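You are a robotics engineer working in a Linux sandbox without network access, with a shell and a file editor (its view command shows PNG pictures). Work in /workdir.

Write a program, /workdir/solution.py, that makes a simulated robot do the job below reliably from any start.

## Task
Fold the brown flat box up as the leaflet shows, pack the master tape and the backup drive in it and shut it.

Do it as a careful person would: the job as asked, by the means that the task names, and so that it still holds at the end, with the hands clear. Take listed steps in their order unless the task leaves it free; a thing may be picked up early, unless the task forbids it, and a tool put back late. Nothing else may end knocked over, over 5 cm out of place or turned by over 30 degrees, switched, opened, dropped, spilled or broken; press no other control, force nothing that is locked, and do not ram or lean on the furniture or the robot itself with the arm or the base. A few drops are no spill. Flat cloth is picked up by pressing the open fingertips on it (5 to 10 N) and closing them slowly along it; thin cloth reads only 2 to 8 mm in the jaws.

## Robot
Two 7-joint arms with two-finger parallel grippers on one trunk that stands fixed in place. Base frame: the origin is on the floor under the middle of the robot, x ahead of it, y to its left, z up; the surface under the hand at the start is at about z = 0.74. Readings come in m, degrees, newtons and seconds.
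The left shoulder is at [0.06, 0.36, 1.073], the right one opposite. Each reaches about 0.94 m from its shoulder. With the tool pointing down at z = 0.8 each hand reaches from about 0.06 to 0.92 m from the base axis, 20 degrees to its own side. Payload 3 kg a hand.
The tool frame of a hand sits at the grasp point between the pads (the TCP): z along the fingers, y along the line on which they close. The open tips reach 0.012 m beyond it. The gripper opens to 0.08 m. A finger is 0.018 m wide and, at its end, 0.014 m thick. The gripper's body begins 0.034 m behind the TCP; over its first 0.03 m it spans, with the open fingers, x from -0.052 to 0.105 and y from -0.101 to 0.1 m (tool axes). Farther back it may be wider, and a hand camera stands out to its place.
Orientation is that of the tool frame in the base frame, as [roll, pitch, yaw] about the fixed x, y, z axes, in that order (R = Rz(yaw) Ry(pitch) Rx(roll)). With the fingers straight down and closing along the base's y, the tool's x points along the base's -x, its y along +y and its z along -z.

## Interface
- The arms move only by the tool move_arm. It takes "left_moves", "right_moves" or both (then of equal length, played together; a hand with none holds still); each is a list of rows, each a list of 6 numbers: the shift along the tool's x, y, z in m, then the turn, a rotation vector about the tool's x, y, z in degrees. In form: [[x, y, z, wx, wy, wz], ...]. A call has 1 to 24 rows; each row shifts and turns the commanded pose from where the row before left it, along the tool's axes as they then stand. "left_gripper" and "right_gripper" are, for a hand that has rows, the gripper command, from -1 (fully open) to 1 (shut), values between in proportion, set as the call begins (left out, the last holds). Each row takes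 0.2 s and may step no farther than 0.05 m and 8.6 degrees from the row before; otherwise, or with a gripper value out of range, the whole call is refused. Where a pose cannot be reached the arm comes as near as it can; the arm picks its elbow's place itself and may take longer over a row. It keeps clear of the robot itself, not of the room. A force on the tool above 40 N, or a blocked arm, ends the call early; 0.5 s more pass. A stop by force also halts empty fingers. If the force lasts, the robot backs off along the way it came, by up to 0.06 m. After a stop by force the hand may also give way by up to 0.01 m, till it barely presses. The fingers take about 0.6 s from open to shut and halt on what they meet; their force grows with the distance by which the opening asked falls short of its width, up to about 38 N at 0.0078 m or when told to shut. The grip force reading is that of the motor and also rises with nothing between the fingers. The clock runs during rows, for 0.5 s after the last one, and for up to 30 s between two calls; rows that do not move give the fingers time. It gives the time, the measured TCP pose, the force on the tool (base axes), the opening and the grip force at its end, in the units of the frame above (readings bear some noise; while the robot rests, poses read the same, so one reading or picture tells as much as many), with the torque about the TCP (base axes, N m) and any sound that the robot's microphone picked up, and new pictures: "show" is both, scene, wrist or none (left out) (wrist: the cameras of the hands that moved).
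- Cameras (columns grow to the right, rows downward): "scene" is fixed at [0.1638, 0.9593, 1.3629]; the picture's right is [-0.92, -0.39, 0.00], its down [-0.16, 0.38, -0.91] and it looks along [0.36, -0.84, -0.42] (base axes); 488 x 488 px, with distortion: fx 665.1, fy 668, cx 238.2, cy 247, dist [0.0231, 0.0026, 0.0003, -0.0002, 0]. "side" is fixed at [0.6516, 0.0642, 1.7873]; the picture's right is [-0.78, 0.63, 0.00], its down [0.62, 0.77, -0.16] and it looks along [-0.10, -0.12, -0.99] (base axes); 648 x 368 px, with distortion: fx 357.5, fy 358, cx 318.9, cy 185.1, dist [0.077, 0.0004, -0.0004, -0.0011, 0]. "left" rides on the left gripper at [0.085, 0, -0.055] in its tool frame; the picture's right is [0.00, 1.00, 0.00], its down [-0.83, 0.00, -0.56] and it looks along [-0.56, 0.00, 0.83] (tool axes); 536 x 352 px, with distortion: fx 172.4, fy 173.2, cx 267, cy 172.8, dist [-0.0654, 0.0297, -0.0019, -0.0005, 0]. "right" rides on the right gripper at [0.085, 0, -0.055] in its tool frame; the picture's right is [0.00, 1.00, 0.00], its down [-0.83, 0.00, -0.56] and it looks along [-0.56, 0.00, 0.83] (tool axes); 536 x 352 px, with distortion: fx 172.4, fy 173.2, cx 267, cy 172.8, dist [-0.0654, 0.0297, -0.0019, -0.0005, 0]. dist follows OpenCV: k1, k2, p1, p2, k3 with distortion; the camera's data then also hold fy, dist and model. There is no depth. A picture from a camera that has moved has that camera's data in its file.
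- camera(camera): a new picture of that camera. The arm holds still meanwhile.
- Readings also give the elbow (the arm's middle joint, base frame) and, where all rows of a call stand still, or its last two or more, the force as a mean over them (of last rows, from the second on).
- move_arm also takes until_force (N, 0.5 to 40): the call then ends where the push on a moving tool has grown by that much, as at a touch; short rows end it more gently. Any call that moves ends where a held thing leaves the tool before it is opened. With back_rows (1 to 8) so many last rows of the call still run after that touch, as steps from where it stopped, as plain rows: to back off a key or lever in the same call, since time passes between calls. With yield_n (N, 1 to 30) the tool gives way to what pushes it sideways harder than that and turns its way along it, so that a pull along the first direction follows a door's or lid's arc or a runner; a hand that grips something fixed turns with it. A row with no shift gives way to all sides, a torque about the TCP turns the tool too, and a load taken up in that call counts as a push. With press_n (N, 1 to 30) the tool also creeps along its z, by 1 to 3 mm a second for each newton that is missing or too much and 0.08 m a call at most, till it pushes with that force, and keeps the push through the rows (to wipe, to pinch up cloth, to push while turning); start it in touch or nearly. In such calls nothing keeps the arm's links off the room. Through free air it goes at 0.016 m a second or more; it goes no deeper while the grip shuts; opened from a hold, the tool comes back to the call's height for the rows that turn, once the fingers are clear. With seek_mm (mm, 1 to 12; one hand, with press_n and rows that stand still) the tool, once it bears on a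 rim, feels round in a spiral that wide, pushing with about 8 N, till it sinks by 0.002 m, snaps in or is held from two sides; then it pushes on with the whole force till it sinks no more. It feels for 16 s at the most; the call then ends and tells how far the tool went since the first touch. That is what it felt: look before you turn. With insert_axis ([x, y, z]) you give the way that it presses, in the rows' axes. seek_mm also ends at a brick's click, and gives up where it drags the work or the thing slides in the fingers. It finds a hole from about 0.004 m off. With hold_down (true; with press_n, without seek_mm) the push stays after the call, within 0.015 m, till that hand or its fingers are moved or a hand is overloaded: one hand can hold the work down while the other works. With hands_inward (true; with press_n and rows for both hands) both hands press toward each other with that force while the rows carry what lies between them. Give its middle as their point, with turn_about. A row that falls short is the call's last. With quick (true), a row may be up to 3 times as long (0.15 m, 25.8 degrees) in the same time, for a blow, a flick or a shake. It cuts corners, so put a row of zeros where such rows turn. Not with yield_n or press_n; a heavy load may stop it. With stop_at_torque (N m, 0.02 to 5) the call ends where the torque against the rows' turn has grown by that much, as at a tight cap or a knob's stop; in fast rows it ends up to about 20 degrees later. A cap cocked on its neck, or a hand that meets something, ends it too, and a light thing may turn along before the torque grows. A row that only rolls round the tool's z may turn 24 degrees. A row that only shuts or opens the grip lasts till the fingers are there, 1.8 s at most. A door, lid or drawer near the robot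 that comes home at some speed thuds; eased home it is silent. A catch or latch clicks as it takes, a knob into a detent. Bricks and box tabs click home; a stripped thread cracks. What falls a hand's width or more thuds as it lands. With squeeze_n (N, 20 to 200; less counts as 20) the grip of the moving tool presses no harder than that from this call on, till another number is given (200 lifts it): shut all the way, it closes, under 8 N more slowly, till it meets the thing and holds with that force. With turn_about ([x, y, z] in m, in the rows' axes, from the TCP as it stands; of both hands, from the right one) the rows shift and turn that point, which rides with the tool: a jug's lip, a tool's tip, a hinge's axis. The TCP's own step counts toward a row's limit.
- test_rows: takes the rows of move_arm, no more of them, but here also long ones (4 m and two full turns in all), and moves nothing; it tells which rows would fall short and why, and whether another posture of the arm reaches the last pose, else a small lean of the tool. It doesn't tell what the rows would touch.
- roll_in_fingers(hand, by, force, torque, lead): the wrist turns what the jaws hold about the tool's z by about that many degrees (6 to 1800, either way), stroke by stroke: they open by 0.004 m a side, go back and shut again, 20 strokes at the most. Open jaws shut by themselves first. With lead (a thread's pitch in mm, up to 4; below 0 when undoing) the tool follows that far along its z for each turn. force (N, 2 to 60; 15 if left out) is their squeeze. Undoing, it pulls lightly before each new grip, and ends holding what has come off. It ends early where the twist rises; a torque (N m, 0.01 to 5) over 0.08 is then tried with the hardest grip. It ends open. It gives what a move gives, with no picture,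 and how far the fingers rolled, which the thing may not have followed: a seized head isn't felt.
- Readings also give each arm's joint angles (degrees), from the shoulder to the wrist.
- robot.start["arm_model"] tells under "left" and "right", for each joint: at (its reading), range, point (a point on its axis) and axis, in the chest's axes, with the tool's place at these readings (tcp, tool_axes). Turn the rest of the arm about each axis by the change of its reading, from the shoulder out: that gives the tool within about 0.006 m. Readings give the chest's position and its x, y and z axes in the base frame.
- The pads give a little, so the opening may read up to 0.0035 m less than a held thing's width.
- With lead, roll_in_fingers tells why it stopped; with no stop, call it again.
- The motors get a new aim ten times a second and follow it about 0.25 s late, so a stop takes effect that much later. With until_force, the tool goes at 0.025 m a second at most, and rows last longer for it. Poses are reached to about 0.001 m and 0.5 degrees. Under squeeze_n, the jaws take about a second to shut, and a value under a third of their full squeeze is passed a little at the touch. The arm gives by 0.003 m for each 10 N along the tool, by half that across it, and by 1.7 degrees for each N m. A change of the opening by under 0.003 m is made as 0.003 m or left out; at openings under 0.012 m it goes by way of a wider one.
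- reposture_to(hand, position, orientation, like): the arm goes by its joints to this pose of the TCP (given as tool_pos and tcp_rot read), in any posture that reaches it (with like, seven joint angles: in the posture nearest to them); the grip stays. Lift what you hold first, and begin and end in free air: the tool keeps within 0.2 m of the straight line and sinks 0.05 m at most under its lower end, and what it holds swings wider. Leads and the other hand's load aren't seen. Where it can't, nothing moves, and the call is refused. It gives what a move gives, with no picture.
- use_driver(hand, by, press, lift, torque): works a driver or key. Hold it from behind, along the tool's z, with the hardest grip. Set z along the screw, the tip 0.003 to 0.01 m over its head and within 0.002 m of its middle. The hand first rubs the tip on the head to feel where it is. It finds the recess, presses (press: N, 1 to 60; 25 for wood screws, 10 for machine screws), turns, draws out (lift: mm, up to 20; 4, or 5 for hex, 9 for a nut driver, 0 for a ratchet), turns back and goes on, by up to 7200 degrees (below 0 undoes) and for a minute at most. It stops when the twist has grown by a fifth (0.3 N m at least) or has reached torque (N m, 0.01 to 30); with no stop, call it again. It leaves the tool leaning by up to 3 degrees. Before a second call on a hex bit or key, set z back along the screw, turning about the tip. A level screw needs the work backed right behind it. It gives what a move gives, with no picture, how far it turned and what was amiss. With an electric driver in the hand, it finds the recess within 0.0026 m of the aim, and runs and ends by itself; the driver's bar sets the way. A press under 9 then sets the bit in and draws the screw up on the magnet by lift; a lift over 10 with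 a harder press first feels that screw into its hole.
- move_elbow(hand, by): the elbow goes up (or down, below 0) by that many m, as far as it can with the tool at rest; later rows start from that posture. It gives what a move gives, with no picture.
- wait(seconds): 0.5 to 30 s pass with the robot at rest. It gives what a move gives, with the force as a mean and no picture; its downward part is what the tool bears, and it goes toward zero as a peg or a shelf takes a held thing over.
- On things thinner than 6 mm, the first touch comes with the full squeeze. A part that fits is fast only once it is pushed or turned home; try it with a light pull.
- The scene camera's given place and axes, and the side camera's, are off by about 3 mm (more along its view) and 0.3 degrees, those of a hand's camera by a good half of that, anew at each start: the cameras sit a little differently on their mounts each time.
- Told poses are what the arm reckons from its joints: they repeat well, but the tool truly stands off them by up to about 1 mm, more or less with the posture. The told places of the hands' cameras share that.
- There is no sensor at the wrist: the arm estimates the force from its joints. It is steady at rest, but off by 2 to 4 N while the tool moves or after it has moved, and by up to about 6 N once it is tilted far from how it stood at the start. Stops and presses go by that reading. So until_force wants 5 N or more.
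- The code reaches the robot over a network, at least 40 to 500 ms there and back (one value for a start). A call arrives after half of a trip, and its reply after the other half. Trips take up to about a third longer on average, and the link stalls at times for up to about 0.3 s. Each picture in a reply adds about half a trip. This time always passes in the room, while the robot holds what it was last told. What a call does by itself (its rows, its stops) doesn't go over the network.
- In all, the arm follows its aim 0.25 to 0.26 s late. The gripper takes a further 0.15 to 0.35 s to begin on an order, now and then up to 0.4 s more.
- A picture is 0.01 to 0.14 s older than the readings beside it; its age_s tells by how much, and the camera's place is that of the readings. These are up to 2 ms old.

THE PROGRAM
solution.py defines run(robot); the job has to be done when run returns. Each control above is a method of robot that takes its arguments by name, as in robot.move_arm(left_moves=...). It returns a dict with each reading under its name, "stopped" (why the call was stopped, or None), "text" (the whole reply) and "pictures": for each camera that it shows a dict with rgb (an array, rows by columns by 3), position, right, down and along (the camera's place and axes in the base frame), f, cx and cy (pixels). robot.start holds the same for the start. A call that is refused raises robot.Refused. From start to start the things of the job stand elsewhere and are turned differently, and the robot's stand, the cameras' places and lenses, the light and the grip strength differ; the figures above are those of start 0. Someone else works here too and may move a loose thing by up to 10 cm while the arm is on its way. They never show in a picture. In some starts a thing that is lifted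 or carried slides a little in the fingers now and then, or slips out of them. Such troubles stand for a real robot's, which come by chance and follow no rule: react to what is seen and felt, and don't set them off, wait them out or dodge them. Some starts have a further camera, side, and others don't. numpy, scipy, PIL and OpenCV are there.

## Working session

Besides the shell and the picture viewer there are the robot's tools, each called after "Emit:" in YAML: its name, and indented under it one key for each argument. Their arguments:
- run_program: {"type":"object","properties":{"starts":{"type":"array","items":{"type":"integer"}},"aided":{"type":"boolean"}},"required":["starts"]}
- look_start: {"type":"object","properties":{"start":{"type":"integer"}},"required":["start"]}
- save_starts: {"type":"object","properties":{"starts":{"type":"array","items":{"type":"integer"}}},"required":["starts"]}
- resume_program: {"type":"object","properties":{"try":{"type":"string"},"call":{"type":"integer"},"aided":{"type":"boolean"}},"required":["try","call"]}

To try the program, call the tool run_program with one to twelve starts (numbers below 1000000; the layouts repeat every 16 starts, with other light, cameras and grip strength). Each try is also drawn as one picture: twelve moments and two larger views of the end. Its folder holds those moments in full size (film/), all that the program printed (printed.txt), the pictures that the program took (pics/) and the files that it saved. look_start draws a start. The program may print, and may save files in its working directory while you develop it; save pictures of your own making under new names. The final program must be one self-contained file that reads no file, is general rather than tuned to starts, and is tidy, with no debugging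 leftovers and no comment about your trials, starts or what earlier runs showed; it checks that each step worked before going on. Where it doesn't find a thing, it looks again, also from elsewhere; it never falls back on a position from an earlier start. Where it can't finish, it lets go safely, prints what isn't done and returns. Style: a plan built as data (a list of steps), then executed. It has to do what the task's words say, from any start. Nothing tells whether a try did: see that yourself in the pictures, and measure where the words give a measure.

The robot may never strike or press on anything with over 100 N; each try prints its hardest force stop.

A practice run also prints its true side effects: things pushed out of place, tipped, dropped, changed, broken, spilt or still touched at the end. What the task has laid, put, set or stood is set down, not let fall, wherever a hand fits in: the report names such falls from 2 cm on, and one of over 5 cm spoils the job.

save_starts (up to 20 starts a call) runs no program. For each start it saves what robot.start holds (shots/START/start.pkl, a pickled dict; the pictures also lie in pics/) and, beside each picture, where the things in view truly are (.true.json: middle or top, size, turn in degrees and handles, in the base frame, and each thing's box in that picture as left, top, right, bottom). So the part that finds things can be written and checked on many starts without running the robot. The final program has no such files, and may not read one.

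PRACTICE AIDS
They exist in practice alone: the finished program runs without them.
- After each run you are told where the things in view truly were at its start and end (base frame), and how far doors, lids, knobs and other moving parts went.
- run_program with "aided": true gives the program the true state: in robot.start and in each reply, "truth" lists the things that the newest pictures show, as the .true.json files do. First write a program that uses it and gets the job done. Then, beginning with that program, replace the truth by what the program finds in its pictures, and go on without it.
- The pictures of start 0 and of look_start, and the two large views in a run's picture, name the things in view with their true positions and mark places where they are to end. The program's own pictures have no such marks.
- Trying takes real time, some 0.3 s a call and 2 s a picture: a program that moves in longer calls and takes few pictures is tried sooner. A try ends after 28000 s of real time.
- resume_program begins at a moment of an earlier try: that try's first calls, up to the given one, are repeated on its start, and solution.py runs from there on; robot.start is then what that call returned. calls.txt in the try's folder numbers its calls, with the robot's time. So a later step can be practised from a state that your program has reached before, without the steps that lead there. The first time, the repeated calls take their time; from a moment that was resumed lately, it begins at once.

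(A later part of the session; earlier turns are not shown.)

```bash
cd /workdir/src; cat 6_act.py
```

```text
# ----------------------------------------------------------------------------------------- actions

class Action:
    """Something to do. It names the poses that take the most room and the angles that it is to leave."""
    stances = ()    # pairs of a hand and a pose in the box's frame
    feet = ()       # points of the box's frame that need the table under them
    yaws = (-125, -60)  # how the box may be turned
    together = True  # whether the two hands work at the same time
    goal = {}       # crease: (least, most)
    doubts = {}     # the same for where a try may leave the creases
    leaves = {}     # the angles that creases have once the goal is reached
    hand, viewpoint, finished = LEFT, (10, 35), False

    def check(self, job):
        if self.doubts:
            job.inspect(self.hand, self.doubts, self.viewpoint)
        if self.done(job):
            job.box.state.update(self.leaves)

    def done(self, job):
        if self.goal:
            return all(least <= job.box.state[name] <= most for name, (least, most) in self.goal.items())
        return self.finished


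class Survey(Action):
    """Find the blank, the goods, the table's edge and everything that has to be kept clear of."""

    def run(self, job):
        things = [job.box, *job.goods.values()]
        for hand in job.hands.values():
            hand.open(80)
            job.rise(hand, ALOFT + 40)
        for thing in things:
            thing.state.update(x=550, y=0)
        views = job.survey(things, rounds=2)
        shoulders = {name: hand.arm.points[0] for name, hand in job.hands.items()}
        job.room = Room(views, job.box, job.goods.values(), shoulders)
        self.finished = True


class FeelTable(Action):
    """Let a hand learn the table's height where the box is going to be folded."""

    def __init__(self, hand):
        self.hand, self.grip = hand, stance((0, 0, 3), -90)
        self.stances, self.feet = [(hand, self.grip)], [(0, 0)]

    def run(self, job):
        frame, hand = job.approach({self.hand: raised(self.grip, HOVER)})
        feel(hand, frame(self.grip), 80)
        job.rise(hand)
        self.finished = True


class Calibrate(Action):
    """Each hand sees the flat blank from two opposite sides.

    That tells how its camera sits on its mount, and how far the two arms' reckonings are apart.
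    """
    poses = [stance((0, -20, 150), -90), stance((0, 110, 150), 90)]
    stances, together = list(itertools.product((LEFT, RIGHT), poses)), False

    def run(self, job):
        box, everything, places = job.box, job.box.hanging_on(['base']), []
        for name, hand in job.hands.items():
            views = [job.approach({name: pose})[1].view() for pose in self.poses]
            hand.lens.mount = np.zeros(6)
            state = fit(box, box.state, views, {'x': 10, 'y': 10, 'yaw': 5}, everything, (8, 5, 3, 2), lens=hand.lens)
            if any(support(box, state, [view], everything) @ (1, -SURE) < 0 for view in views):
                hand.lens.mount = np.zeros(6)
                raise Trouble('the views of the blank do not agree')
            box.state = state
            places.append(box.frame.origin)
        self.finished = np.linalg.norm(places[0] - places[1]) < 8
        if self.finished:
            job.hands[LEFT].correct(places[0] - places[1])


class Crease(Action):
    """Fold a panel far beyond its angle with the shut fingers, so that it springs back to about that.

    The fingers work at `along` on the crease and go round to the angle `peak`, where they press with
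    `press`. The other hand holds the blank at `hold`.
    """
    vague = None    # creases beyond which the panels are no guide to where the box is
    berth = 7       # how far beyond the panel's edge the fingers come down
    firmness = 11   # the least push on the edge of a panel that is to be lifted
    rising = ((18, 0), (36, 0), (54, 0))    # the panel's angle and the hand's lean while it is lifted

    def __init__(self, hand, name, along, goal, hold, peak, press=0, depth=None):
        self.hand, self.name, self.along, self.goal, self.doubts = hand, name, along, {name: goal}, {name: (0, 125)}
        self.hold, self.peak, self.press, panel = hold, peak, press, PANELS[name]
        self.facing, self.out, self.hinge = panel.out, heading(panel.out), panel.hinge
        self.depth = depth or (np.array(panel.outline) @ self.out[:2]).max() - self.hinge
        self.view = self.toe(self.depth + 6, HOVER - 12)
        self.stances = [(hand, pose) for pose in (self.view, self.toe(self.depth + self.berth, 7), self.arc(peak))]
        self.stances.append((OTHER[hand], hold))
        self.feet = [self.toe(self.depth - 25, 0).p[:2], hold.p[:2]]

    def toe(self, beyond, z, lean=15):
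        point = self.out * (self.hinge + beyond) + abs(heading(self.facing + 90)) * self.along + UP * z
        return stance(point, self.facing, self.out * lean, TOE)

    def arc(self, angle):
        """The fingers behind the panel, and from 140 degrees on on top of its edge."""
        radius = self.depth - np.interp(angle, (100, 125, 140), (9, 6, 0))
        return self.toe(radius * cos(angle) + 1.5 * sin(angle) - np.interp(angle, (125, 140), (0, 6)),
                        1.5 + radius * sin(angle) - 1.5 * cos(angle), np.interp(angle, (100, 150), (15, 0)))

    def descent(self, heights, lean):
        """The way down to the panel's edge, slow at its end."""
        return ([self.toe(self.depth + self.berth, z, lean) for z in (48, 14)]
                + [self.toe(self.depth + 7, z, lean) for z in heights])

    def lift(self, frame, hand):
        """Nothing gets under a flat panel: push on its edge and take it up by friction, before it creeps off."""
        radius, further = self.depth - 6, 0
        for _ in range(4):
            hand.move(*map(frame, self.descent((8, 4, 2, 0.8), 0)))
            for _ in range(2):
                hand.go(*[frame(self.toe(radius - further, z, 0)) for z in (0.5, -0.5, -1.5, -2.5)], step=6)
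                push = hand.reading('force') @ frame.axes @ self.out
                if push > self.firmness:
                    break
                further += min((self.firmness + 3 - push) / 2, 4) * (further < 8)
            hand.go(*[frame(self.toe(radius * cos(a) + 1.5 * sin(a) - further, radius * sin(a), lean))
                      for a, lean in self.rising])
            load = np.linalg.norm(hand.reading('force'))
            hand.go(frame(self.toe(self.depth + 8, 48, 0)), step=15)
            if load > 5.5:
                return

    def fold(self, frame, hand):
        depth, clear = self.depth, min(75, 0.56 * self.peak - 18)
        hand.move(*map(frame, self.descent((8, 5, 4), 8)))
        path = [self.toe(depth - 4, 4, 8), self.toe(0.73 * depth, 0.68 * depth - 8)]
        path += [self.arc(angle) for angle in [*np.arange(50, self.peak - 5, 15), self.peak]]
        hand.go(*map(frame, path), step=7)
        if self.press:
            hand.stay(10, press_n=self.press)
        path = [self.arc(angle) for angle in [*np.arange(self.peak - 15, clear, -15), clear]]
        hand.go(*map(frame, path + [self.toe(depth * cos(clear) + 8, depth + 14)]), step=8)

    def run(self, job):
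        frame, hand, holder = job.approach({self.hand: self.view, OTHER[self.hand]: raised(self.hold, HOVER)}, self.vague)
        hand.open(0)
        land(holder, frame(self.hold), 80, 27)
        if job.box.state[self.name] < 14:
            self.lift(frame, hand)
        self.fold(frame, hand)
        hand.move(frame(self.view))
        job.rise(holder)
        job.box.state.update(self.leaves)


def holding(x, y, facing, lean=12):
    """The open fingertips on the flat blank, the wrist leaning towards `facing`."""
    return stance((x, y, 3), facing, heading(facing) * lean, HEEL)


class FoldSide(Crease):
    """Fold up a side wall. On the way down its ears meet the blank, and stay bent back."""
    viewpoint = (70, 20)

    def __init__(self, hand):
        hold = holding(-58 * SIDE[hand], 22, 90 + 90 * SIDE[hand])
        super().__init__(hand, f'{hand} side', -25, (76, 106), hold, 158, 26)
        self.leaves = {f'{hand} {end} ear': -39 for end in ('front', 'back')}


class TurnEar(Action):
    """Swing an ear into the box, beyond square, while the other hand holds the opposite wall."""

    def __init__(self, hand, end):
        self.name, self.hand, self.side, self.end = f'{hand} {end} ear', hand, SIDE[hand], -1 if end == 'front' else 1
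        self.goal, self.doubts, self.viewpoint = {self.name: (72, 110)}, {self.name: (-39, 120)}, (10, -35 * self.end)
        self.grip = side_grip(-self.side, -42 * self.end)
        self.view = stance((60 * self.side, 135 * self.end, HOVER), 90 * self.end)
        self.stances = [(hand, self.push(-50, 10)), (hand, self.push(168)), (hand, self.view), (OTHER[hand], self.grip)]
        self.feet = [(0, 10)]

    def push(self, angle, gap=0, z=24):
        radius, back = 34 - 2 * self.end, 1.5 + 14.5 * abs(cos(angle)) + 9 * abs(sin(angle)) + gap
        x, y = 86.5 - radius * sin(angle) + back * cos(angle), 73 + radius * cos(angle) + back * sin(angle)
        return stance((x * self.side, y * self.end, z), 90 * self.end, (0, 10 * self.end))

    def run(self, job):
        frame, hand, holder = job.approach({self.hand: self.view, OTHER[self.hand]: raised(self.grip, HOVER)})
        hand.open(0)
        clamp(holder, frame(self.grip))
        hand.move(frame(self.push(-50, 10, 80)), frame(self.push(-50, 10)))
        hand.go(*[frame(self.push(angle)) for angle in (-50, -25, 0, 22, 45, 68, 90, 112, 135, 168)], step=8)
        hand.go(*[frame(self.push(angle)) for angle in (135, 112, 90, 75)], frame(self.push(75, z=75)), step=12)
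        hand.move(frame(self.view))
        holder.open(44)
        job.rise(holder)


FRONT_VIEW = stance((45, -125, HOVER), 0)


class BendInnerWall(Crease):
    """Crease the inner wall. Bearing on its edge for longer keeps the wall's narrow top on the table."""
    rising = ((18, 0), (36, 0), (54, -7), (68, -14), (80, -20))
    firmness, leaves = 14, {'wall top': 9}

    def __init__(self):
        super().__init__(RIGHT, 'inner wall', 0, (58, 110), holding(-9, 115, 180), 170)


class RaiseFront(Crease):
    """Raise the front wall half way, with the inner wall on it, so that the jaws can straddle the two."""
    viewpoint, vague, berth = (10, -125), {'front wall': (0, 25)}, 34

    def __init__(self):
        super().__init__(RIGHT, 'front wall', 0, (28, 70), holding(-9, 115, 180), 88, depth=51)
        self.doubts = {'front wall': (0, 50), 'inner wall': (70, 90)}


class LockFront(Action):
    """Pinch the inner wall down over the ears and press the wall's top until the tabs click home."""
    goal, doubts = {'front wall': (72, 100)}, {'front wall': (35, 90), 'wall top': (40, 88)}
    leaves = {'front wall': 89, 'wall top': 85, 'inner wall': 95, 'left side': 90, 'right side': 90,
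              'left front ear': 90, 'right front ear': 90}
    hand, viewpoint, feet, yaws = RIGHT, (10, -125), [(-50, -80), (45, -73)], (-100, -72)
    earlier = np.inf  # the clicks that were heard before the tabs came near their slots
    hold, thumb = stance((-40, 97, 3), 180), stance((-50, -73, 52), 180, (-15, 0))

    def __init__(self):
        self.stances = [(RIGHT, self.finger(-130, z, 36)) for z in (15, HOVER - 30)]
        self.stances += [(RIGHT, self.wall(87, 45)), (RIGHT, self.wall(87, 0)), (LEFT, self.hold), (LEFT, self.thumb)]

    @staticmethod
    def finger(y, z, lean, opening=62):
        """The right hand with the tip of its outer finger at this place."""
        return stance((45, y, z), 0, (0, -lean), (0, opening / 2, 12))

    def wall(self, angle, lean, opening=62, radius=33):
        return self.finger(-76.5 - radius * cos(angle) - 1.5 * sin(angle),
                           1.5 + radius * sin(angle) - 1.5 * cos(angle), lean, opening)

    def pinch(self, frame, hand):
        """The outer finger raises the front wall; the inner one sweeps the inner wall down towards it."""
        hand.move(frame(self.finger(-130, HOVER - 30, 36)), frame(self.finger(-130, 15, 36)))
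        path = [self.finger(-103, 16, 36)] + [self.wall(*a) for a in ((55, 38), (70, 41), (87, 45))]
        hand.go(*map(frame, path), step=7)
        for lean, opening, radius in ((45, 54, 34), (43, 47, 35), (38, 40, 35), (20, 34, 32), (6, 27, 27),
                                      (0, 20, 22), (0, 13, 17)):
            with suppress(Slipped):
                hand.go(frame(self.wall(87, lean, opening, radius)), step=2.5, turn=4, jaws=opening)
        with suppress(Slipped):
            hand.go(frame(stance((45, -73, 19), 0)), step=3, jaws=0, squeeze_n=20)
        hand.stay(4)

    def run(self, job):
        frame, hand, holder = job.approach({RIGHT: FRONT_VIEW, LEFT: raised(self.hold, HOVER)})
        hand.open(62)
        land(holder, frame(self.hold), 80, 27)
        self.pinch(frame, hand)
        job.rise(holder, 110)
        holder.move(frame(raised(self.thumb, 110)), jaws=0)
        land(holder, frame(self.thumb), 0, 18)
        self.earlier = min(self.earlier, job.link.clicks)
        hand.stay(4, 14)
        hand.go(frame(stance((45, -73, 12), 0)), step=3)
        for force in (32, 34, 35, 35, 35):  # the squeeze brings the tabs over their slots; they sink as it eases
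            holder.bear(force)
            hand.stay(5, 0, squeeze_n=200)
            hand.stay(4, 14)
            if job.link.clicks >= self.earlier + 2:
                break
        holder.move(frame(raised(self.thumb, 90)), frame(stance((-150, 0, HOVER), 180)))
        hand.stay(4, 30)
        hand.move(raised(hand.aim, 90), frame(FRONT_VIEW))
        job.box.state.update(self.leaves)

    def done(self, job):
        return job.link.clicks >= self.earlier + 2 and super().done(job)


class FoldWing(Crease):
    """Fold up a wing of the lid a little beyond square, so that it will pass inside the side wall."""
    viewpoint = (70, 110)

    def __init__(self, hand):
        hold = holding(-55 * SIDE[hand], 195, 90 + 90 * SIDE[hand])
        super().__init__(hand, f'{hand} wing', 195, (85, 120), hold, 165, 14)
        self.leaves = {self.name: 95}


def on_lid(wall, lid, along, off):
    """The y and z of a point that lies `along` the lid and `off` its inner face, at these two angles."""
    slope = wall + lid
    return (76.5 + 43 * cos(wall) + along * cos(slope) - off * sin(slope),
            1.5 + 43 * sin(wall) + along * sin(slope) + off * cos(slope))


class RaiseLid(Action):
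    """Take the lid by its left wing and swing the back wall upright. Both spring back half way."""
    goal = {'back wall': (24, 70), 'lid': (10, 60)}
    doubts, feet = {'back wall': (0, 55), 'lid': (0, 45)}, [(0, 10), (0, 190)]
    grip = side_grip(1, -38, 30, 25)

    def __init__(self):
        self.stances = [(LEFT, self.wing(0, 0)), (LEFT, self.wing(88, 17)), (RIGHT, self.grip),
                        (RIGHT, raised(self.grip, HOVER))]

    @staticmethod
    def wing(wall, lid):
        return stance((-80.5, *on_lid(wall, lid, 70, 20)), 90, (0, -0.48 * (wall + lid)), (0, 0, 0))

    def run(self, job):
        now = job.box.state['back wall'], job.box.state['lid']
        waiting = Pose(self.wing(*now).p - self.wing(*now).axes[:, 2] * 110, self.wing(*now).axes)
        frame, hand, holder = job.approach({LEFT: waiting, RIGHT: raised(self.grip, HOVER)})
        hand.open(36)
        clamp(holder, frame(self.grip))
        hand.move(frame(waiting), frame(self.wing(*now)))
        if not 0.8 < hand.grasp(20) < 7:
            raise Trouble('the wing is not in the jaws')
        path = [a for a in ((2, 10), (5, 22), (10, 35), (18, 45), (30, 47)) if sum(a) > sum(now)]
        path += [(45, 45), (58, 38), (70, 30), (80, 23), (88, 17), (75, 29), (60, 44), (45, 60), (46, 48), (47, 38)]
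        hand.go(*[frame(self.wing(*a)) for a in path], step=12)
        job.box.state.update({'back wall': 42, 'lid': 26})
        hand.open(36)
        hand.shift(-hand.aim.axes[:, 2] * 60 - frame.axes[:, 0] * 8, step=15)
        hand.shift(-frame.axes[:, 0] * 60)
        holder.open(44)
        job.rise(holder)


class Carry(Action):
    """Take one of the goods somewhere, with the hand on whose side it lies."""

    def __init__(self, name):
        self.name, self.size = name, GOODS[name]

    def take(self, job):
        """Grasp the thing across its width, where the fingers have most room; gives the grip."""
        thing, width = job.goods[self.name], self.size.width
        if not job.in_box(thing):
            self.hand = LEFT if thing.place[1] > min(job.box.place[1], 0) - 60 else RIGHT
        hand = job.hands[self.hand]
        others = [other.hulls(other.state)[0] for other in job.goods.values() if other is not thing]
        job.room.mind(low=footprint(others), tall=footprint(job.lid_hulls()))
        job.go_home(OTHER[self.hand])
        for _ in range(4):
            before = thing.place
            grips = [stance((x, 0, 4), facing) for facing in (0, 180) for x in (0, -10, 10, -18, 18)]
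            grip = max(grips, key=lambda g: np.minimum(job.room.margins(Needs([(self.hand, g)]), thing.place[None]),
                                                       (0, 20, 0, 99)).sum() - abs(g.p[0]) / 3)
            job.travel(hand, thing.frame(raised(grip, HOVER)))
            hand.open(80)
            if not job.believe(thing, [hand.view()], turn=30):
                job.survey([thing])
            elif np.linalg.norm((thing.place - before) * (1, 1, 1)) < 12:
                break
        else:
            raise Trouble(f'the {self.name} does not stay where it is')
        hand.open(width + (7 if job.in_box(thing) else 14))
        hand.move(thing.frame(raised(grip, HOVER)), thing.frame(raised(grip, grip.p[2] + 24)))
        if hand.go(thing.frame(grip), step=4, until_force=7) and hand.pose.p[2] > grip.p[2] + 7:
            raise Trouble(f'a finger came down on something beside the {self.name}')
        if abs(hand.grasp(30) - width) > 4:
            raise Trouble(f'the {self.name} is not in the jaws')
        job.carrier = hand
        return grip

    def bring(self, job, grip, goal, floor):
        """Carry the thing no higher than the way demands, and set it down on `floor`."""
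        thing, hand = job.goods[self.name], job.hands[self.hand]
        needs = Needs([(self.hand, grip)], outline(thing, {}))
        before, after = (tool_angles(Frame(*place)(grip).axes, FACING[self.hand])[0] for place in (thing.place, goal))
        goal = vec(*goal[:2], thing.place[2] + after - before)
        way = without_halts(job.room.route(needs, thing.place, goal, care=(0.3, 1, 1, 1)))
        low = LOW if job.room.margins(needs, way)[:, 0].min() < 0 else 14
        heights = np.interp(np.linalg.norm(way[:, :2] - job.box.place[:2], axis=1), (180, 220), (52 if job.walls() else low, low))
        poses = [Frame(*place, height)(grip) for place, height in zip(way, heights)]
        with suppress(Slipped):
            hand.move(*poses, step=25, turn=6)
            hand.move(raised(poses[-1], floor + grip.p[2] + 8), step=5)
            hand.shift(-UP * 11, step=3, until_force=6)
        nearest = np.argmin([np.linalg.norm((pose.p - hand.pose.p)[:2]) for pose in poses])
        thing.state.update(zip(('x', 'y', 'yaw'), way[nearest]))
        held, job.carrier = hand.opening > self.size.width - 6, None
        hand.stay(4, self.size.width + 7, squeeze_n=200)
        if not held:
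            print(f'  the {self.name} slipped out')
        return held

    def check(self, job):
        thing, hand = job.goods[self.name], job.hands[self.hand]
        job.rise(hand)
        hand.open(80)
        if not job.believe(thing, [hand.view()], radius=40):
            job.survey([thing])


class Clear(Carry):
    """Move one of the goods out of the lane in which the box is going to be folded."""
    spot = np.inf

    def done(self, job):
        thing = job.goods[self.name]
        return np.linalg.norm(thing.place[:2] - self.spot) < 15 or not (job.lane & footprint(thing.hulls(thing.state))).any()

    def run(self, job):
        thing, grip = job.goods[self.name], self.take(job)
        others = [other.hulls(other.state)[0] for other in job.goods.values() if other is not thing]
        job.room.mind(low=footprint(others, 10) | job.lane)
        facings = np.arange(0, 181, 30) * -SIDE[self.hand]
        places = job.room.places(facings - tool_angles(grip.axes, 90)[0])
        places = places[(places[:, 1] - job.box.place[1]) * SIDE[self.hand] < 0]
        ring = outline(thing, {})
        margins = job.room.margins(Needs([(self.hand, grip)], ring, ring), places).min(1)
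        way = np.linalg.norm(places[:, :2] - thing.place[:2], axis=1)
        goal = places[(np.minimum(margins, 20) - way / 50 - 4 * abs(cos(places[:, 2]))).argmax()]
        job.room.mind(low=footprint(others))
        self.spot = goal[:2]
        self.bring(job, grip, goal, 0)


class Pack(Carry):
    """Lay one of the goods on the base at `x`; then push it on to `rest` to make room for the other."""
    feet = [(-75, -60), (75, -60), (0, 60)]

    def __init__(self, name, x, rest):
        super().__init__(name)
        self.x, self.rest = x, rest
        self.stances, self.yaws = [(LEFT, stance((x, 0, 7), -90))], Shut.yaws

    def extent(self, job):
        """The least and the most x that the thing takes up in the box."""
        thing, frame = job.goods[self.name], job.box.frame
        across = (thing.hulls(thing.state)[0] - frame.origin) @ frame.axes[:, 0]
        return across.min(), across.max()

    def run(self, job):
        job.approach({LEFT: LID_VIEW})
        thing, frame, (least, most) = job.goods[self.name], job.box.frame, self.extent(job)
        if not job.in_box(thing) or most - least > self.size.width + 25 or most > 50:
            grip = self.take(job)
            yaw = job.box.state['yaw'] - 90 - tool_angles(grip.axes, 90)[0]
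            if not self.bring(job, grip, vec(*frame(stance((self.x, 0, 0), 0)).p[:2], yaw), 3):
                return
        if self.rest != self.x:
            hand, end = job.hands[self.hand], self.rest + self.size.width / 2 + 14.5
            start = self.extent(job)[1] + 21
            job.rise(hand)
            hand.open(0)
            hand.move(*[frame(stance((start, 0, z), -90)) for z in (HOVER - 12, 30, 8)])
            hand.go(*[frame(stance((x, 0, 8), -90)) for x in (end, end + 6)], step=5)
            thing.state.update(zip('xy', frame(stance((self.rest, 0, 0), 0)).p))

    def check(self, job):
        super().check(job)
        leaves_room = len(job.goods) == 1 or self.extent(job)[1] < self.rest + self.size.width / 2 + 10
        self.finished = job.in_box(job.goods[self.name]) and leaves_room
        if self.finished:
            del job.goods[self.name]


class Shut(Action):
    """Push the back wall up and the lid over, tuck the flap in behind the front wall and press the lid home.

    The left fingers stand behind the back wall and the hand's body bows over onto the lid. The right
    fingers stop the box from sliding, and then tuck the flap.
    """
    goal = {'back wall': (81, 98), 'lid': (84, 102)}
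    doubts = {'back wall': (35, 90), 'lid': (15, 90)}
    feet, yaws = [(-75, -50), (75, -50), (0, 60)], (-110, -35)

    def __init__(self):
        self.stances = [(LEFT, self.start(30, 18)), (LEFT, self.behind(90, 41, -27)),
                        (RIGHT, raised(self.before(-110, 80), HOVER)), (RIGHT, self.before(-90, 30))]

    @staticmethod
    def behind(wall, reach, lean, gap=0):
        y, z = on_lid(wall, 0, 0, 0)
        return stance((0, y + 2 + gap, z), 90, (0, lean), (-9, 0, 12 - reach))

    def start(self, wall, lid):
        return self.behind(wall, 10, 28, max(25, on_lid(wall, lid, 143, 0)[0] - on_lid(wall, 0, 0, 0)[0] + 28))

    @staticmethod
    def before(y, z):
        return stance((0, y, z), -90, (0, -38), TOE)

    def run(self, job):
        job.approach({LEFT: LID_VIEW})
        wall = job.box.state['back wall']
        start = self.start(wall, job.box.state['lid'])
        frame, stop, hand = job.approach({RIGHT: raised(self.before(-110, 80), HOVER), LEFT: raised(start, 240)})
        stop.open(60)
        hand.open(0)
        stop.move(frame(self.before(-90, 80)), frame(self.before(-90, 30)))
        stop.go(frame(self.before(-78.5, 30)), step=4)
        hand.move(frame(raised(start, 240)), frame(start), step=25)
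        hand.go(frame(self.behind(wall, 10, 28, 10)), step=15)
        path = ((wall + 5, 10, 28), (58, 10, 26), (70, 12, 20), (85, 15, 5, -1), (90, 20, 0, -2), (90, 32, -15, -3))
        hand.go(*[frame(self.behind(*a)) for a in path if a[0] > wall], step=5, turn=3)
        stop.go(frame(self.before(-96, 30)), frame(self.before(-96, 72)), step=10)
        stop.go(*[frame(self.before(*a)) for a in ((-82, 72), (-76, 67.5), (-69, 63.5), (-62.5, 62.5))], step=3)
        hand.go(frame(self.behind(90, 35.5, -19.5, -3)), step=2, turn=1)
        stop.go(frame(self.before(-85, 66)), frame(self.before(-110, 80)), step=6)
        hand.go(frame(self.behind(90, 40.5, -26.3, -3)), step=2, turn=1.5)
        hand.go(*[frame(self.behind(*a)) for a in ((90, 35, -19, -3), (90, 30, -12, 6), (90, 20, 0, 30))], step=4)
        job.box.state.update({'back wall': 90, 'lid': 90})

    def done(self, job):
        return job.lid_slope() > 177 and super().done(job)
```

```bash
cd /workdir/src; cat dev.py mk.py; cat ../tmp/ed.py ../tmp/replay.py
```

```text
# ======================================================================== practice hooks
import pickle, time, traceback
np.set_printoptions(precision=1, suppress=True, linewidth=220)
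LOG = open('log.txt', 'w'); JOINTS = open('joints.pkl', 'wb'); D = type('D', (), dict(n=0, truth={}, job=None, looks=[], t0=time.time()))
def log(*a): print(D.n, *a, file=LOG, flush=True)
_print = print
def print(*a, **k):
    if 'file' in k: return _print(*a, **k)
    log('##', *[str(x)[:90] for x in a], '[%.0fs]' % D.job.link.last['time_s'] if D.job else ''); _print(str(a[0])[:80]) if str(a[0]).startswith(('not done', 'the box is', '  ')) else None
ABBR = {'right side':'RS','left side':'LS','right back ear':'RBE','left back ear':'LBE','right front ear':'RFE','left front ear':'LFE','back wall':'BW','lid':'LID','flap':'LF','right wing':'RW','left wing':'LW','front wall':'FW','wall top':'WT','inner wall':'IW'}
def truth_of(ts):
    o = {}
    for t in ts:
        n = t['name']
        if n == 'brown flat box' or n in GOODS:
            o.setdefault('box' if n[1] == 'r' else n, {}).update(x=t['centre'][0]*1000, y=t['centre'][1]*1000, yaw=t['yaw'], tilt=t['tilt'], cz=t['centre'][2]*1000)
        elif 'now' in t:
            k = n[15:].replace('lid wing', 'wing').replace('lid flap', 'flap')
            if k in ABBR: o.setdefault('box', {})[k] = t['now']
    return o
_call = Link.call
def call(self, control, **kw):
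    D.n += 1
    try: r = _call(self, control, **kw)
    except Trouble as e: log('  REFUSED', str(e)[:200]); raise
    if control == 'camera':
        for k, v in truth_of(r.get('truth', [])).items(): D.truth.setdefault(k, {}).update(v)
    if r.get('stopped') and 'until_force' not in kw: log('  STOP', r['stopped'][8:150])
    for l in r['text'].split('\n'):
        if 'heard' in l: log('  SND', l[:80])
    if control == 'move_arm' and ('short' in r['text'] or 'reach' in r['text']): log('  TXT', [l for l in r['text'].split('\n') if 'short' in l or 'reach' in l][0][:200])
    if control != 'camera':
        for n in SIDE:
            if n+'_moves' in kw or kw.get('hand') == n: pickle.dump((D.n, n, control, kw.get(n+'_moves', kw.get('like')), r[n+'_joint angles'], r[n+'_tool_pos'], r[n+'_tcp_rot'], r[n+'_force']), JOINTS); JOINTS.flush()
    if control == 'reposture_to' and VERBOSE: log('  fly', kw['hand'], vec(*kw['position'])*1000, vec(*r[kw['hand']+'_joint angles']).round(), vec(*r[kw['hand']+'_elbow'])*1000)
    if control == 'move_arm':
        y = r['right_elbow'][1]*1000
        if D.job and D.job.room and y < D.job.room.wall+95: log('  ELBOW', y)
    return r
Link.call = call
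_init = Job.__init__
def init(self, robot):
    if 'arm_model' not in robot.start: robot.start['arm_model'] = AM['arm_model']
    _init(self, robot); D.job = self
Job.__init__ = init
_rec = recognise
def recognise(thing, views, creases=None, radius=120, turn=24, ground=TABLE):
    t0 = time.time(); s, q = _rec(thing, views, creases, radius, turn, ground); T = dict(D.truth.get(thing.name, {})); o = []
    if 'x' in T:
        dy = wrap(s['yaw']-T['yaw']) if thing.name == 'box' else wrap(2*(s['yaw']-T['yaw']))/2
        o += ['err', vec(s['x']-T['x'], s['y']-T['y'], dy), 't%g' % T['tilt'] if T['tilt'] else '']
    o += ['%s %.0f/%.0f' % (ABBR[k], s[k], T.get(k, -99)) for k in ABBR if k in s and (k in (creases or {}) or abs(s[k]-T.get(k, s[k])) > 7)]
    log('  see', thing.name[:6], len(views), vec(s['x'], s['y'], wrap(s['yaw'])).round(), 'q%.2f' % q, *o, '%.1fs' % (time.time()-t0) if time.time()-t0 > 4 else '')
    if SAVE:
        pickle.dump(dict(n=D.n, name=thing.name, state=dict(thing.state), creases=creases, radius=radius, turn=turn, ground=ground, truth=T, got=s, q=q,
                         views=[(v.raw, v.lens.mount.copy(), v.lens.table_colour) for v in views]), open('look_%04d_%s.pkl' % (D.n, thing.name[:3]), 'wb'))
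    if CHEAT and 'x' in T and len(views) == 1:
        s = {**s, **{k: v for k, v in T.items() if k in s and k != 'yaw'}, 'yaw': s['yaw']-dy}; q = 1
    return s, q
_vinit = View.__init__
def vinit(self, picture, lens, tool, opening):
    _vinit(self, picture, lens, tool, opening)
    self.raw = ({**picture, 'rgb': cv2.imencode('.png', np.asarray(picture['rgb']))[1]}, tuple(tool), opening)
View.__init__ = vinit
_itin = Job.itinerary
def itinerary(self, needs):
    s = _itin(self, needs); near = self.box.place
    if not np.array_equal(s[0], near): log('  place', near, self.room.margins(needs[0], near[None])[0].round(), '->', *['%d:%d,%d,%d' % (i, *p) for i, p in enumerate(s) if i == 0 or (p != s[i-1]).any()], 'min', min(self.room.margins(n, p[None]).min() for n, p in zip(needs, s)).round())
    return s
Job.itinerary = itinerary
def st(h, tag='', at=TIP):
    p = D.job.box.frame.local(h.pose); log('  ', tag, h.name[0], p.p+p.axes@at, 'F', D.job.box.frame.axes.T@h.reading('force'), 'w%.1f' % h.opening)
def peek(h, tag='', keys=None):
    h.link.call('camera', camera=h.name); T = D.truth['box']
    log('  peek', tag, '%d %d %g' % (T['x'], T['y'], T['yaw']), *['%s=%.0f' % (ABBR[k], T[k]) for k in ABBR if k in T and (ABBR[k] in keys if keys else abs(T[k]) > .5)])
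def snapshot(job, index):
    pickle.dump(dict(n=D.n, index=index, box=job.box.state, goods={k: t.state for k, t in job.goods.items()}, offset={k: h.offset for k, h in job.hands.items()}, lane=np.packbits(job.lane) if job.lane is not False else None,
                     room=job.room and dict(edge=job.room.edge, wall=job.room.wall, shoulders=job.room.shoulders, fixed_low=np.packbits(job.room.fixed_low), fixed_tall=np.packbits(job.room.fixed_tall)),
                     lens={k: (h.lens.mount, h.lens.table_colour) for k, h in job.hands.items()}, aim={k: tuple(h.aim) for k, h in job.hands.items()}, AM=job.link.robot.start.get('arm_model')), open('snap_%04d.pkl' % D.n, 'wb'))
def restore(job, S):
    un = lambda b: np.unpackbits(b)[:GRID[..., 0].size].reshape(GRID.shape[:2]) > 0
    job.box.state = S['box']; D.n = S['n']
    for k, s in S['goods'].items(): job.goods[k].state = s
    job.goods = {k: t for k, t in job.goods.items() if k in S['goods']}
    if S['lane'] is not None: job.lane = un(S['lane'])
    job.room = Room.__new__(Room); job.room.__dict__.update(S['room']); job.room.fixed_low = un(S['room']['fixed_low']); job.room.fixed_tall = un(S['room']['fixed_tall']); job.room.mind()
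    for k, h in job.hands.items(): h.lens.mount, h.lens.table_colour = S['lens'][k]; h.aim = Pose(*S['aim'][k]); h.offset = S['offset'][k]
class Halt(BaseException): pass
def run(robot):
    global AM
    S = pickle.loads(RESUME) if RESUME else None
    if S: AM = {'arm_model': S['AM']}
    job, plan = Job(robot), make_plan(); first = 0
    if S: restore(job, S); first = S['index']
    for i, s in enumerate(plan):
        def wrapd(s=s, i=i, f=s.action.run):
            def g(job):
                if i > LAST: raise Halt
                snapshot(job, i); f(job)
                if i == 0: log('  room edge %.0f wall %.0f' % (job.room.edge, job.room.wall))
                if isinstance(s.action, Calibrate): log('  mount', *[np.r_[h.lens.mount*(1, 1, 1, 10, 10, 10), h.offset] for h in job.hands.values()])
            return g
        s.action.run = wrapd()
        def chk(job, s=s, f=s.action.check):
            f(job)
            if not s.action.done(job): log('  -> NOT OK')
        s.action.check = chk
        if i < first: s.action.done = lambda job: True
    if NOFIX:
        def lg(self): raise Halt
        Job.let_go = lg
    try:
        left = execute(job, plan[:LAST+1]); snapshot(job, LAST+1-len(left))
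        if LAST >= len(plan)-1 or left: job.let_go()
        print('not done: '+left[0].title if left else 'the box is done')
    except Halt: log('halt')
    except Exception: log(traceback.format_exc()[-700:]); _print('crash')
    log('real %.0fs' % (time.time()-D.t0))
#!/usr/bin/env python3
# mk.py [final] [KEY=VALUE ...]
import sys,glob,py_compile,os
os.chdir('/workdir/src'); open('../solution.py','w').write('raise SystemError("build failed")'); src=''.join(open(f).read() for f in sorted(glob.glob('[1-9]_*.py')))
if 'final' not in sys.argv:
    o=dict(CHEAT='0',SAVE='1',VERBOSE='0',LAST='99',NOFIX='0',RESUME='None',EXTRA=None); o.update(a.split('=',1) for a in sys.argv[1:])
    if o['RESUME']!='None': o['RESUME']=repr(open(glob.glob('/workdir/runs/%s*/snap_%04d.pkl'%(o['RESUME'].split(':')[0],int(o['RESUME'].split(':')[1])))[0],'rb').read())
    ex=o.pop('EXTRA'); src+='\n'+''.join(f'{k} = {v}\n' for k,v in o.items())+open('dev.py').read()+(open(ex).read() if ex else '')
open('../solution.py','w').write(src); py_compile.compile('../solution.py',doraise=True); print(len(src.split('\n')),'lines')
import sys
def sub(f,*pairs):
    p='/workdir/src/'+f if not f.startswith('/') else f
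    import glob; p=glob.glob(p+'*')[0]; s=open(p).read()
    for a,b in zip(pairs[::2],pairs[1::2]):
        if a not in s: print('MISSING in',f,':',a[:70]); continue
        s=s.replace(a,b)
    open(p,'w').write(s)
def between(f,a,b,new):
    import glob; p=glob.glob(('' if f[0]=='/' else '/workdir/src/')+f+'*')[0]; s=open(p).read(); i=s.index(a); j=s.index(b,i) if b else len(s)
    open(p,'w').write(s[:i]+new+s[j:])
import sys; sys.path.insert(0,'/workdir/tmp')
from reroom import *
np.set_printoptions(precision=1, suppress=True, linewidth=200)
def load(f):
    L=pickle.load(open(f,'rb')); t=new_box() if L['name']=='box' else new_goods(L['name']); t.state=dict(L['state']); return L,t,views_of(L)
def show(t,s,v,ground=TABLE):
    im=np.ascontiguousarray(np.asarray(v.picture['rgb'])[...,::-1]); k=1.5; im=cv2.resize(im,None,fx=k,fy=k,interpolation=cv2.INTER_CUBIC)
    e=find_edges(t,s,v,np.ones(len(t.names),bool),2,ground); q=e.strength*np.exp(-(e.offset/1.8)**2)
    for p,w in zip(v.pixels(t.rim(s,e.which)[0]),q): cv2.circle(im,tuple(((p+.5)*k-.5).round().astype(int)),1,(0,int(255*w),int(255*(1-w))),-1)
    return im
def err(L,s):
    T=L['truth']
    if 'x' not in T: return ''
    dy=wrap(s['yaw']-T['yaw']) if L['name']=='box' else wrap(2*(s['yaw']-T['yaw']))/2
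    return str(vec(s['x']-T['x'],s['y']-T['y'],dy))+' '.join(' %s %.0f/%.0f'%(k,s[k],T.get(k,-99)) for k in L['creases'] or {})
if __name__=='__main__':
    ims=[]
    for f in sys.argv[1:]:
        L,t,vs=load(f); s,q=recognise(t,vs,L['creases'],L['radius'],L['turn'],L['ground']); print(f[5:],'q%.2f'%q,err(L,s),'was q%.2f'%L['q'])
        ims+=[show(t,s,v,L['ground']) for v in vs]
    ims+=[ims[0]*0]*(len(ims)%2)
    cv2.imwrite('/workdir/tmp/a.png',np.vstack([np.hstack(ims[i:i+2]) for i in range(0,min(len(ims),6),2)]))
```

```bash
cd /workdir; R=106 S=36 W=200 ./L | head -50; ls runs/106_start36 | head -40
```

```text
== runs/106_start36
0 ## look over the table [0s]
10 see box 4 [394 -130 -87] q0.70 err [-4.8 -0.9 0.1] 6.5s
10 see master 4 [341 126 -44] q0.82 err [-3.6 1.9 2.6] 
10 see backup 4 [631 175 -158] q0.84 err [-2.9 2.7 0.1] 
10 room edge 256 wall -768
10 ## choose where to fold [16s]
10 ## move the master tape out of the way [16s]
14 see master 1 [342 124 -47] q0.88 err [-3.1 -0.1 0.1] 
26 see master 1 [345 270 -90] q0.93 err [-1.6 1.1 -0.3] 
26 ## move the backup drive out of the way [55s]
30 see backup 1 [634 170 -159] q0.91 err [-0.2 -2.2 -0.8] 
44 see backup 1 [333 489 150] q0.93 err [-4.4 -0.9 -0.4] 
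44 ## feel the table with the right hand [94s]
49 see box 1 [403 -128 -87] q0.45 err [3.8 0.7 0.4] 
54 see box 2 [393 -130 -87] q0.76 err [-6.2 -0.6 -0 ] 
58 see box 1 [403 -129 -86] q0.45 err [3.8 -0 0.6] 
63 see box 2 [393 -130 -87] q0.76 err [-6 -0.6 -0 ] 
67 see box 1 [403 -129 -86] q0.45 err [3.9 0 0.7] 
72 see box 2 [393 -130 -87] q0.75 err [-6.1 -0.7 -0 ] 
76 see box 1 [403 -129 -86] q0.45 err [3.7 -0.1 0.6] 
81 see box 2 [393 -130 -87] q0.76 err [-6.4 -0.6 -0 ] 
81 ## the box does not stay where it is [179s]
87 see box 2 [393 -130 -87] q0.76 err [-6.1 -0.8 -0 ] 
87 -> NOT OK
87 ## feel the table with the right hand [197s]
91 see box 1 [403 -129 -87] q0.45 err [4 0.2 0.4] 
96 see box 2 [393 -130 -87] q0.76 err [-6.1 -0.7 -0 ] 
100 see box 1 [403 -129 -86] q0.45 err [3.8 -0.1 0.5] 
105 see box 2 [393 -130 -87] q0.76 err [-5.9 -0.5 -0 ] 
109 see box 1 [403 -128 -87] q0.45 err [3.6 1.1 0.3] 
114 see box 2 [393 -130 -87] q0.76 err [-6.1 -0.7 -0.1] 
118 see box 1 [403 -129 -86] q0.46 err [3.7 0.4 0.5] 
123 see box 2 [393 -130 -87] q0.76 err [-6 -0.8 -0.1] 
123 ## the box does not stay where it is [280s]
129 see box 2 [393 -130 -87] q0.76 err [-6.1 -0.7 0 ] 
129 -> NOT OK
129 ## feel the table with the right hand [298s]
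133 see box 1 [403 -129 -87] q0.45 err [3.7 -0.2 0.4] 
138 see box 2 [393 -130 -87] q0.76 err [-6.1 -0.5 -0 ] 
142 see box 1 [403 -129 -86] q0.45 err [4 -0.2 0.5] 
147 see box 2 [393 -130 -87] q0.76 err [-5.8 -0.8 -0 ] 
151 see box 1 [403 -129 -86] q0.45 err [4 0.1 0.7] 
156 see box 2 [393 -130 -87] q0.76 err [-6.2 -0.6 -0 ] 
160 see box 1 [403 -129 -86] q0.45 err [4 -0.3 0.6] 
165 see box 2 [393 -130 -87] q0.76 err [-6.1 -0.6 -0 ] 
165 ## the box does not stay where it is [381s]
171 see box 2 [393 -130 -87] q0.76 err [-5.9 -0.7 0 ] 
171 -> NOT OK
171 ## feel the table with the right hand [399s]
calls.txt
film
film.png
joints.pkl
log.txt
look_0010_bac.pkl
look_0010_box.pkl
look_0010_mas.pkl
look_0014_mas.pkl
look_0026_mas.pkl
look_0030_bac.pkl
look_0044_bac.pkl
look_0049_box.pkl
look_0054_box.pkl
look_0058_box.pkl
look_0063_box.pkl
look_0067_box.pkl
look_0072_box.pkl
look_0076_box.pkl
look_0081_box.pkl
look_0087_box.pkl
look_0091_box.pkl
look_0096_box.pkl
look_0100_box.pkl
look_0105_box.pkl
look_0109_box.pkl
look_0114_box.pkl
look_0118_box.pkl
look_0123_box.pkl
look_0129_box.pkl
look_0133_box.pkl
look_0138_box.pkl
look_0142_box.pkl
look_0147_box.pkl
look_0151_box.pkl
look_0156_box.pkl
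look_0160_box.pkl
look_0165_box.pkl
look_0171_box.pkl
look_0175_box.pkl
```

```bash
cd /workdir; R=106 S=32 W=170 ./L 300 | head -90
```

```text
== runs/106_start32
321 see box 1 [587 -18 -86] q0.88 err [0.3 1 -0.5] FW 0/7 WT 8/56 IW 91/37 
321 ## raise the front wall [679s]
326 see box 1 [590 -19 -86] q0.92 err [2.7 0.1 -0.7] FW 10/7 WT 6/56 IW 88/37 
346 see box 1 [589 -17 -86] q0.92 err [-0.2 1.6 0.4] FW 43/34 WT 9/56 IW 79/37 
346 ## lock the inner wall in its slots [733s]
349 see box 1 [589 -19 -85] q0.85 err [-0.3 0.1 0.6] FW 43/34 WT 9/56 IW 79/37 
398 see box 1 [535 7 -92] q0.85 err [0.5 0.4 0.2] FW 50/50 WT 93/57 IW 95/46 
398 -> NOT OK
398 ## lock the inner wall in its slots [816s]
401 see box 1 [534 7 -92] q0.76 err [-0.2 0.2 0.1] WT 93/57 IW 95/46 
451 see box 1 [488 6 -92] q0.90 err [0.3 1.3 0.2] FW 57/51 WT 17/57 IW 91/50 
451 -> NOT OK
451 ## lock the inner wall in its slots [902s]
451 place [488.3 6.3 -91.8] [46 -27 -6 7] -> 0:520,4,-80 1:508,4,-60 min 3.0
454 see box 1 [487 7 -92] q0.72 err [-0.7 2.2 0 ] WT 17/57 IW 91/50 
464 see box 1 [519 5 -80] q0.83 err [-0.5 0.2 -0.4] WT 17/56 IW 91/50 
468 see box 1 [518 4 -80] q0.85 err [-2.4 -1.3 0.1] WT 17/56 IW 91/50 
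516 see box 1 [473 18 -87] q0.81 err [0.4 0 0 ] FW 51/51 WT 90/56 IW 95/54 
516 -> NOT OK
516 ## lock the inner wall in its slots [1022s]
516 place [473.4 18 -87 ] [34 -39 -25 14] -> 0:520,4,-80 1:508,4,-60 min 3.0
519 see box 1 [474 20 -88] q0.69 err [0.8 2.1 -0.6] WT 90/56 IW 95/54 
529 see box 1 [517 5 -80] q0.75 err [-0.6 0.8 -0.5] WT 90/56 IW 95/54 
533 see box 1 [517 4 -80] q0.79 err [-1.3 0.1 -0.1] WT 90/56 IW 95/54 
585 see box 1 [475 16 -88] q0.85 err [-0.3 0.4 0.4] FW 55/51 WT 34/56 IW 93/60 
585 -> NOT OK
585 ## lock the inner wall in its slots [1144s]
585 place [474.7 16.4 -87.6] [34 -39 -23 14] -> 0:520,4,-80 1:508,4,-60 min 3.0
588 see box 1 [474 18 -88] q0.65 err [-1.1 2.2 -0.1] WT 34/56 IW 93/60 
598 see box 1 [519 4 -80] q0.81 err [-0.8 0.4 -0.2] WT 34/56 IW 93/60 
602 see box 1 [519 4 -80] q0.85 err [-1.1 -0.2 0.1] WT 34/56 IW 93/60 
652 ## the right jaws are held up [1267s]
653 REFUSED reposture_to was refused: it found no way there; nothing moved
654 STOP in row 12 (right hand): the arm was blocked (forearm on something outside); the commanded pose is now the measured one
654 ELBOW -614.1999999999999
655 STOP in row 2 (right hand): the arm was blocked (forearm on something outside); the commanded pose is now the measured one
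655 ELBOW -615.1
657 REFUSED reposture_to was refused: it found no way there; nothing moved
658 ELBOW -616.1999999999999
659 REFUSED reposture_to was refused: it found no way there; nothing moved
660 ELBOW -577.0
662 see box 2 [988 -762 37] q0.30 err [606.3 -464.4 -144.5] t19 FW 151/89 WT 68/74 
666 see box 4 [988 -762 37] q0.30 err [297.3 -590.4 127.5] t21 FW 151/89 WT 68/72 4.7s
670 see box 4 [880 141 159] q0.08 err [357.6 543.6 -71.1] t21 FW 104/89 WT 43/71 IW 95/103 4.9s
674 see box 4 [814 116 122] q0.07 err [102.7 191.2 151.8] t21 FW 93/89 WT 53/70 IW 95/104 4.7s
674 ## lock the inner wall in its slots [1316s]
676 REFUSED reposture_to was refused: it found no way there; nothing moved
679 see box 1 [455 16 -78] q0.32 err [-12.8 37.2 2.3] t21 WT 85/70 IW 95/104 
685 see box 2 [471 1 -89] q0.34 err [90.9 300.5 89.5] t21 WT 85/70 IW 95/105 
689 see box 4 [1037 -43 -87] q0.13 err [346.1 127.8 3.4] t21 WT 85/70 IW 95/105 
693 see box 4 [868 -42 77] q0.12 err [345.2 360.6 -152.8] t21 WT 85/70 IW 95/106 
697 see box 4 [597 -274 -124] q0.13 err [-113.8 -200.4 -94.5] t21 WT 85/70 IW 95/106 
697 ## not found: box [1364s]
703 see box 2 [512 -303 -91] q0.31 err [137 -1.6 88.6] t25 FW 25/90 WT 66/70 IW 94/107 
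707 see box 4 [523 2 -90] q0.18 err [-169.3 176.8 -0.1] t25 FW 5/90 WT 80/70 IW 93/107 4.6s
711 see box 4 [855 84 118] q0.10 err [333.6 489.8 -112.5] t25 FW 91/90 WT 52/70 IW 95/108 4.2s
715 see box 4 [599 -269 -126] q0.10 err [-116.1 -193.7 -95.7] t26 FW 96/90 WT 48/70 IW 95/108 4.4s
715 ## lock the inner wall in its slots [1411s]
717 REFUSED reposture_to was refused: it found no way there; nothing moved
720 see box 1 [456 8 -68] q0.23 err [-14.7 32.6 12.3] t26 WT 85/70 IW 95/108 
726 see box 2 [471 0 -89] q0.34 err [96.1 302.5 89.6] t26 WT 85/70 IW 95/108 
730 see box 4 [539 -440 -9] q0.07 err [-154.5 -264.3 80.9] t26 WT 85/70 IW 95/109 
734 see box 4 [862 -43 77] q0.11 err [341.5 364.9 -152.9] t26 WT 85/70 IW 95/109 
738 see box 4 [608 -278 -134] q0.13 err [-106.9 -203.3 -103.6] t27 WT 85/71 IW 95/109 
738 ## not found: box [1458s]
744 see box 2 [517 -304 -90] q0.15 err [142.2 -1.4 88.9] t26 FW 21/90 WT 53/71 IW 89/109 
748 see box 4 [534 -483 -10] q0.11 err [-158.6 -307.4 80 ] t26 FW 86/90 WT 64/72 IW 95/108 4.4s
752 see box 4 [864 -35 78] q0.12 err [341.8 372.7 -151.9] t27 FW 88/90 WT 63/72 IW 95/108 4.4s
756 see box 4 [607 -263 -126] q0.11 err [-108 -188.1 -96.1] t27 FW 97/90 WT 36/72 IW 95/108 4.6s
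756 ## lock the inner wall in its slots [1506s]
758 REFUSED reposture_to was refused: it found no way there; nothing moved
761 see box 1 [450 20 -69] q0.19 err [-20.7 46.2 10.8] t27 WT 85/72 IW 95/108 
767 see box 2 [471 1 -90] q0.33 err [97.2 303.7 90.5] t27 WT 85/73 IW 95/107 
771 see box 4 [539 -484 -9] q0.10 err [-154.2 -307.4 81.5] t27 WT 85/73 IW 95/107 
775 see box 4 [876 -30 80] q0.13 err [355 379.4 -150.4] t27 WT 85/73 IW 95/107 
779 see box 4 [610 -274 -133] q0.13 err [-106.4 -198.5 -103.3] t27 WT 85/73 IW 95/106 
779 ## not found: box [1555s]
785 see box 2 [532 -311 -170] q0.17 err [159 -7 10.3] t27 FW 65/90 WT 40/74 IW 95/106 
789 see box 4 [532 -309 -170] q0.13 err [-161.5 -131.9 -79.6] t27 FW 65/90 WT 51/74 IW 95/106 4.8s
793 see box 4 [863 -34 78] q0.13 err [341.4 374 -152.2] t27 FW 88/90 WT 64/74 IW 95/106 4.1s
795 STOP (right hand): the held thing left the tool; the commanded pose is now the measured one
795 SND heard: thud
797 ## not done: lock the inner wall in its slots [1604s]
797 real 1677s
```

```bash
cd /workdir; python3 tmp/replay.py runs/106_start36/look_0049_box.pkl runs/106_start36/look_0054_box.pkl
```

```text
106_start36/look_0049_box.pkl q0.45 [3.8 0.7 0.4] was q0.45
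106_start36/look_0054_box.pkl q0.76 [-6.2 -0.6 -0. ] was q0.76
```

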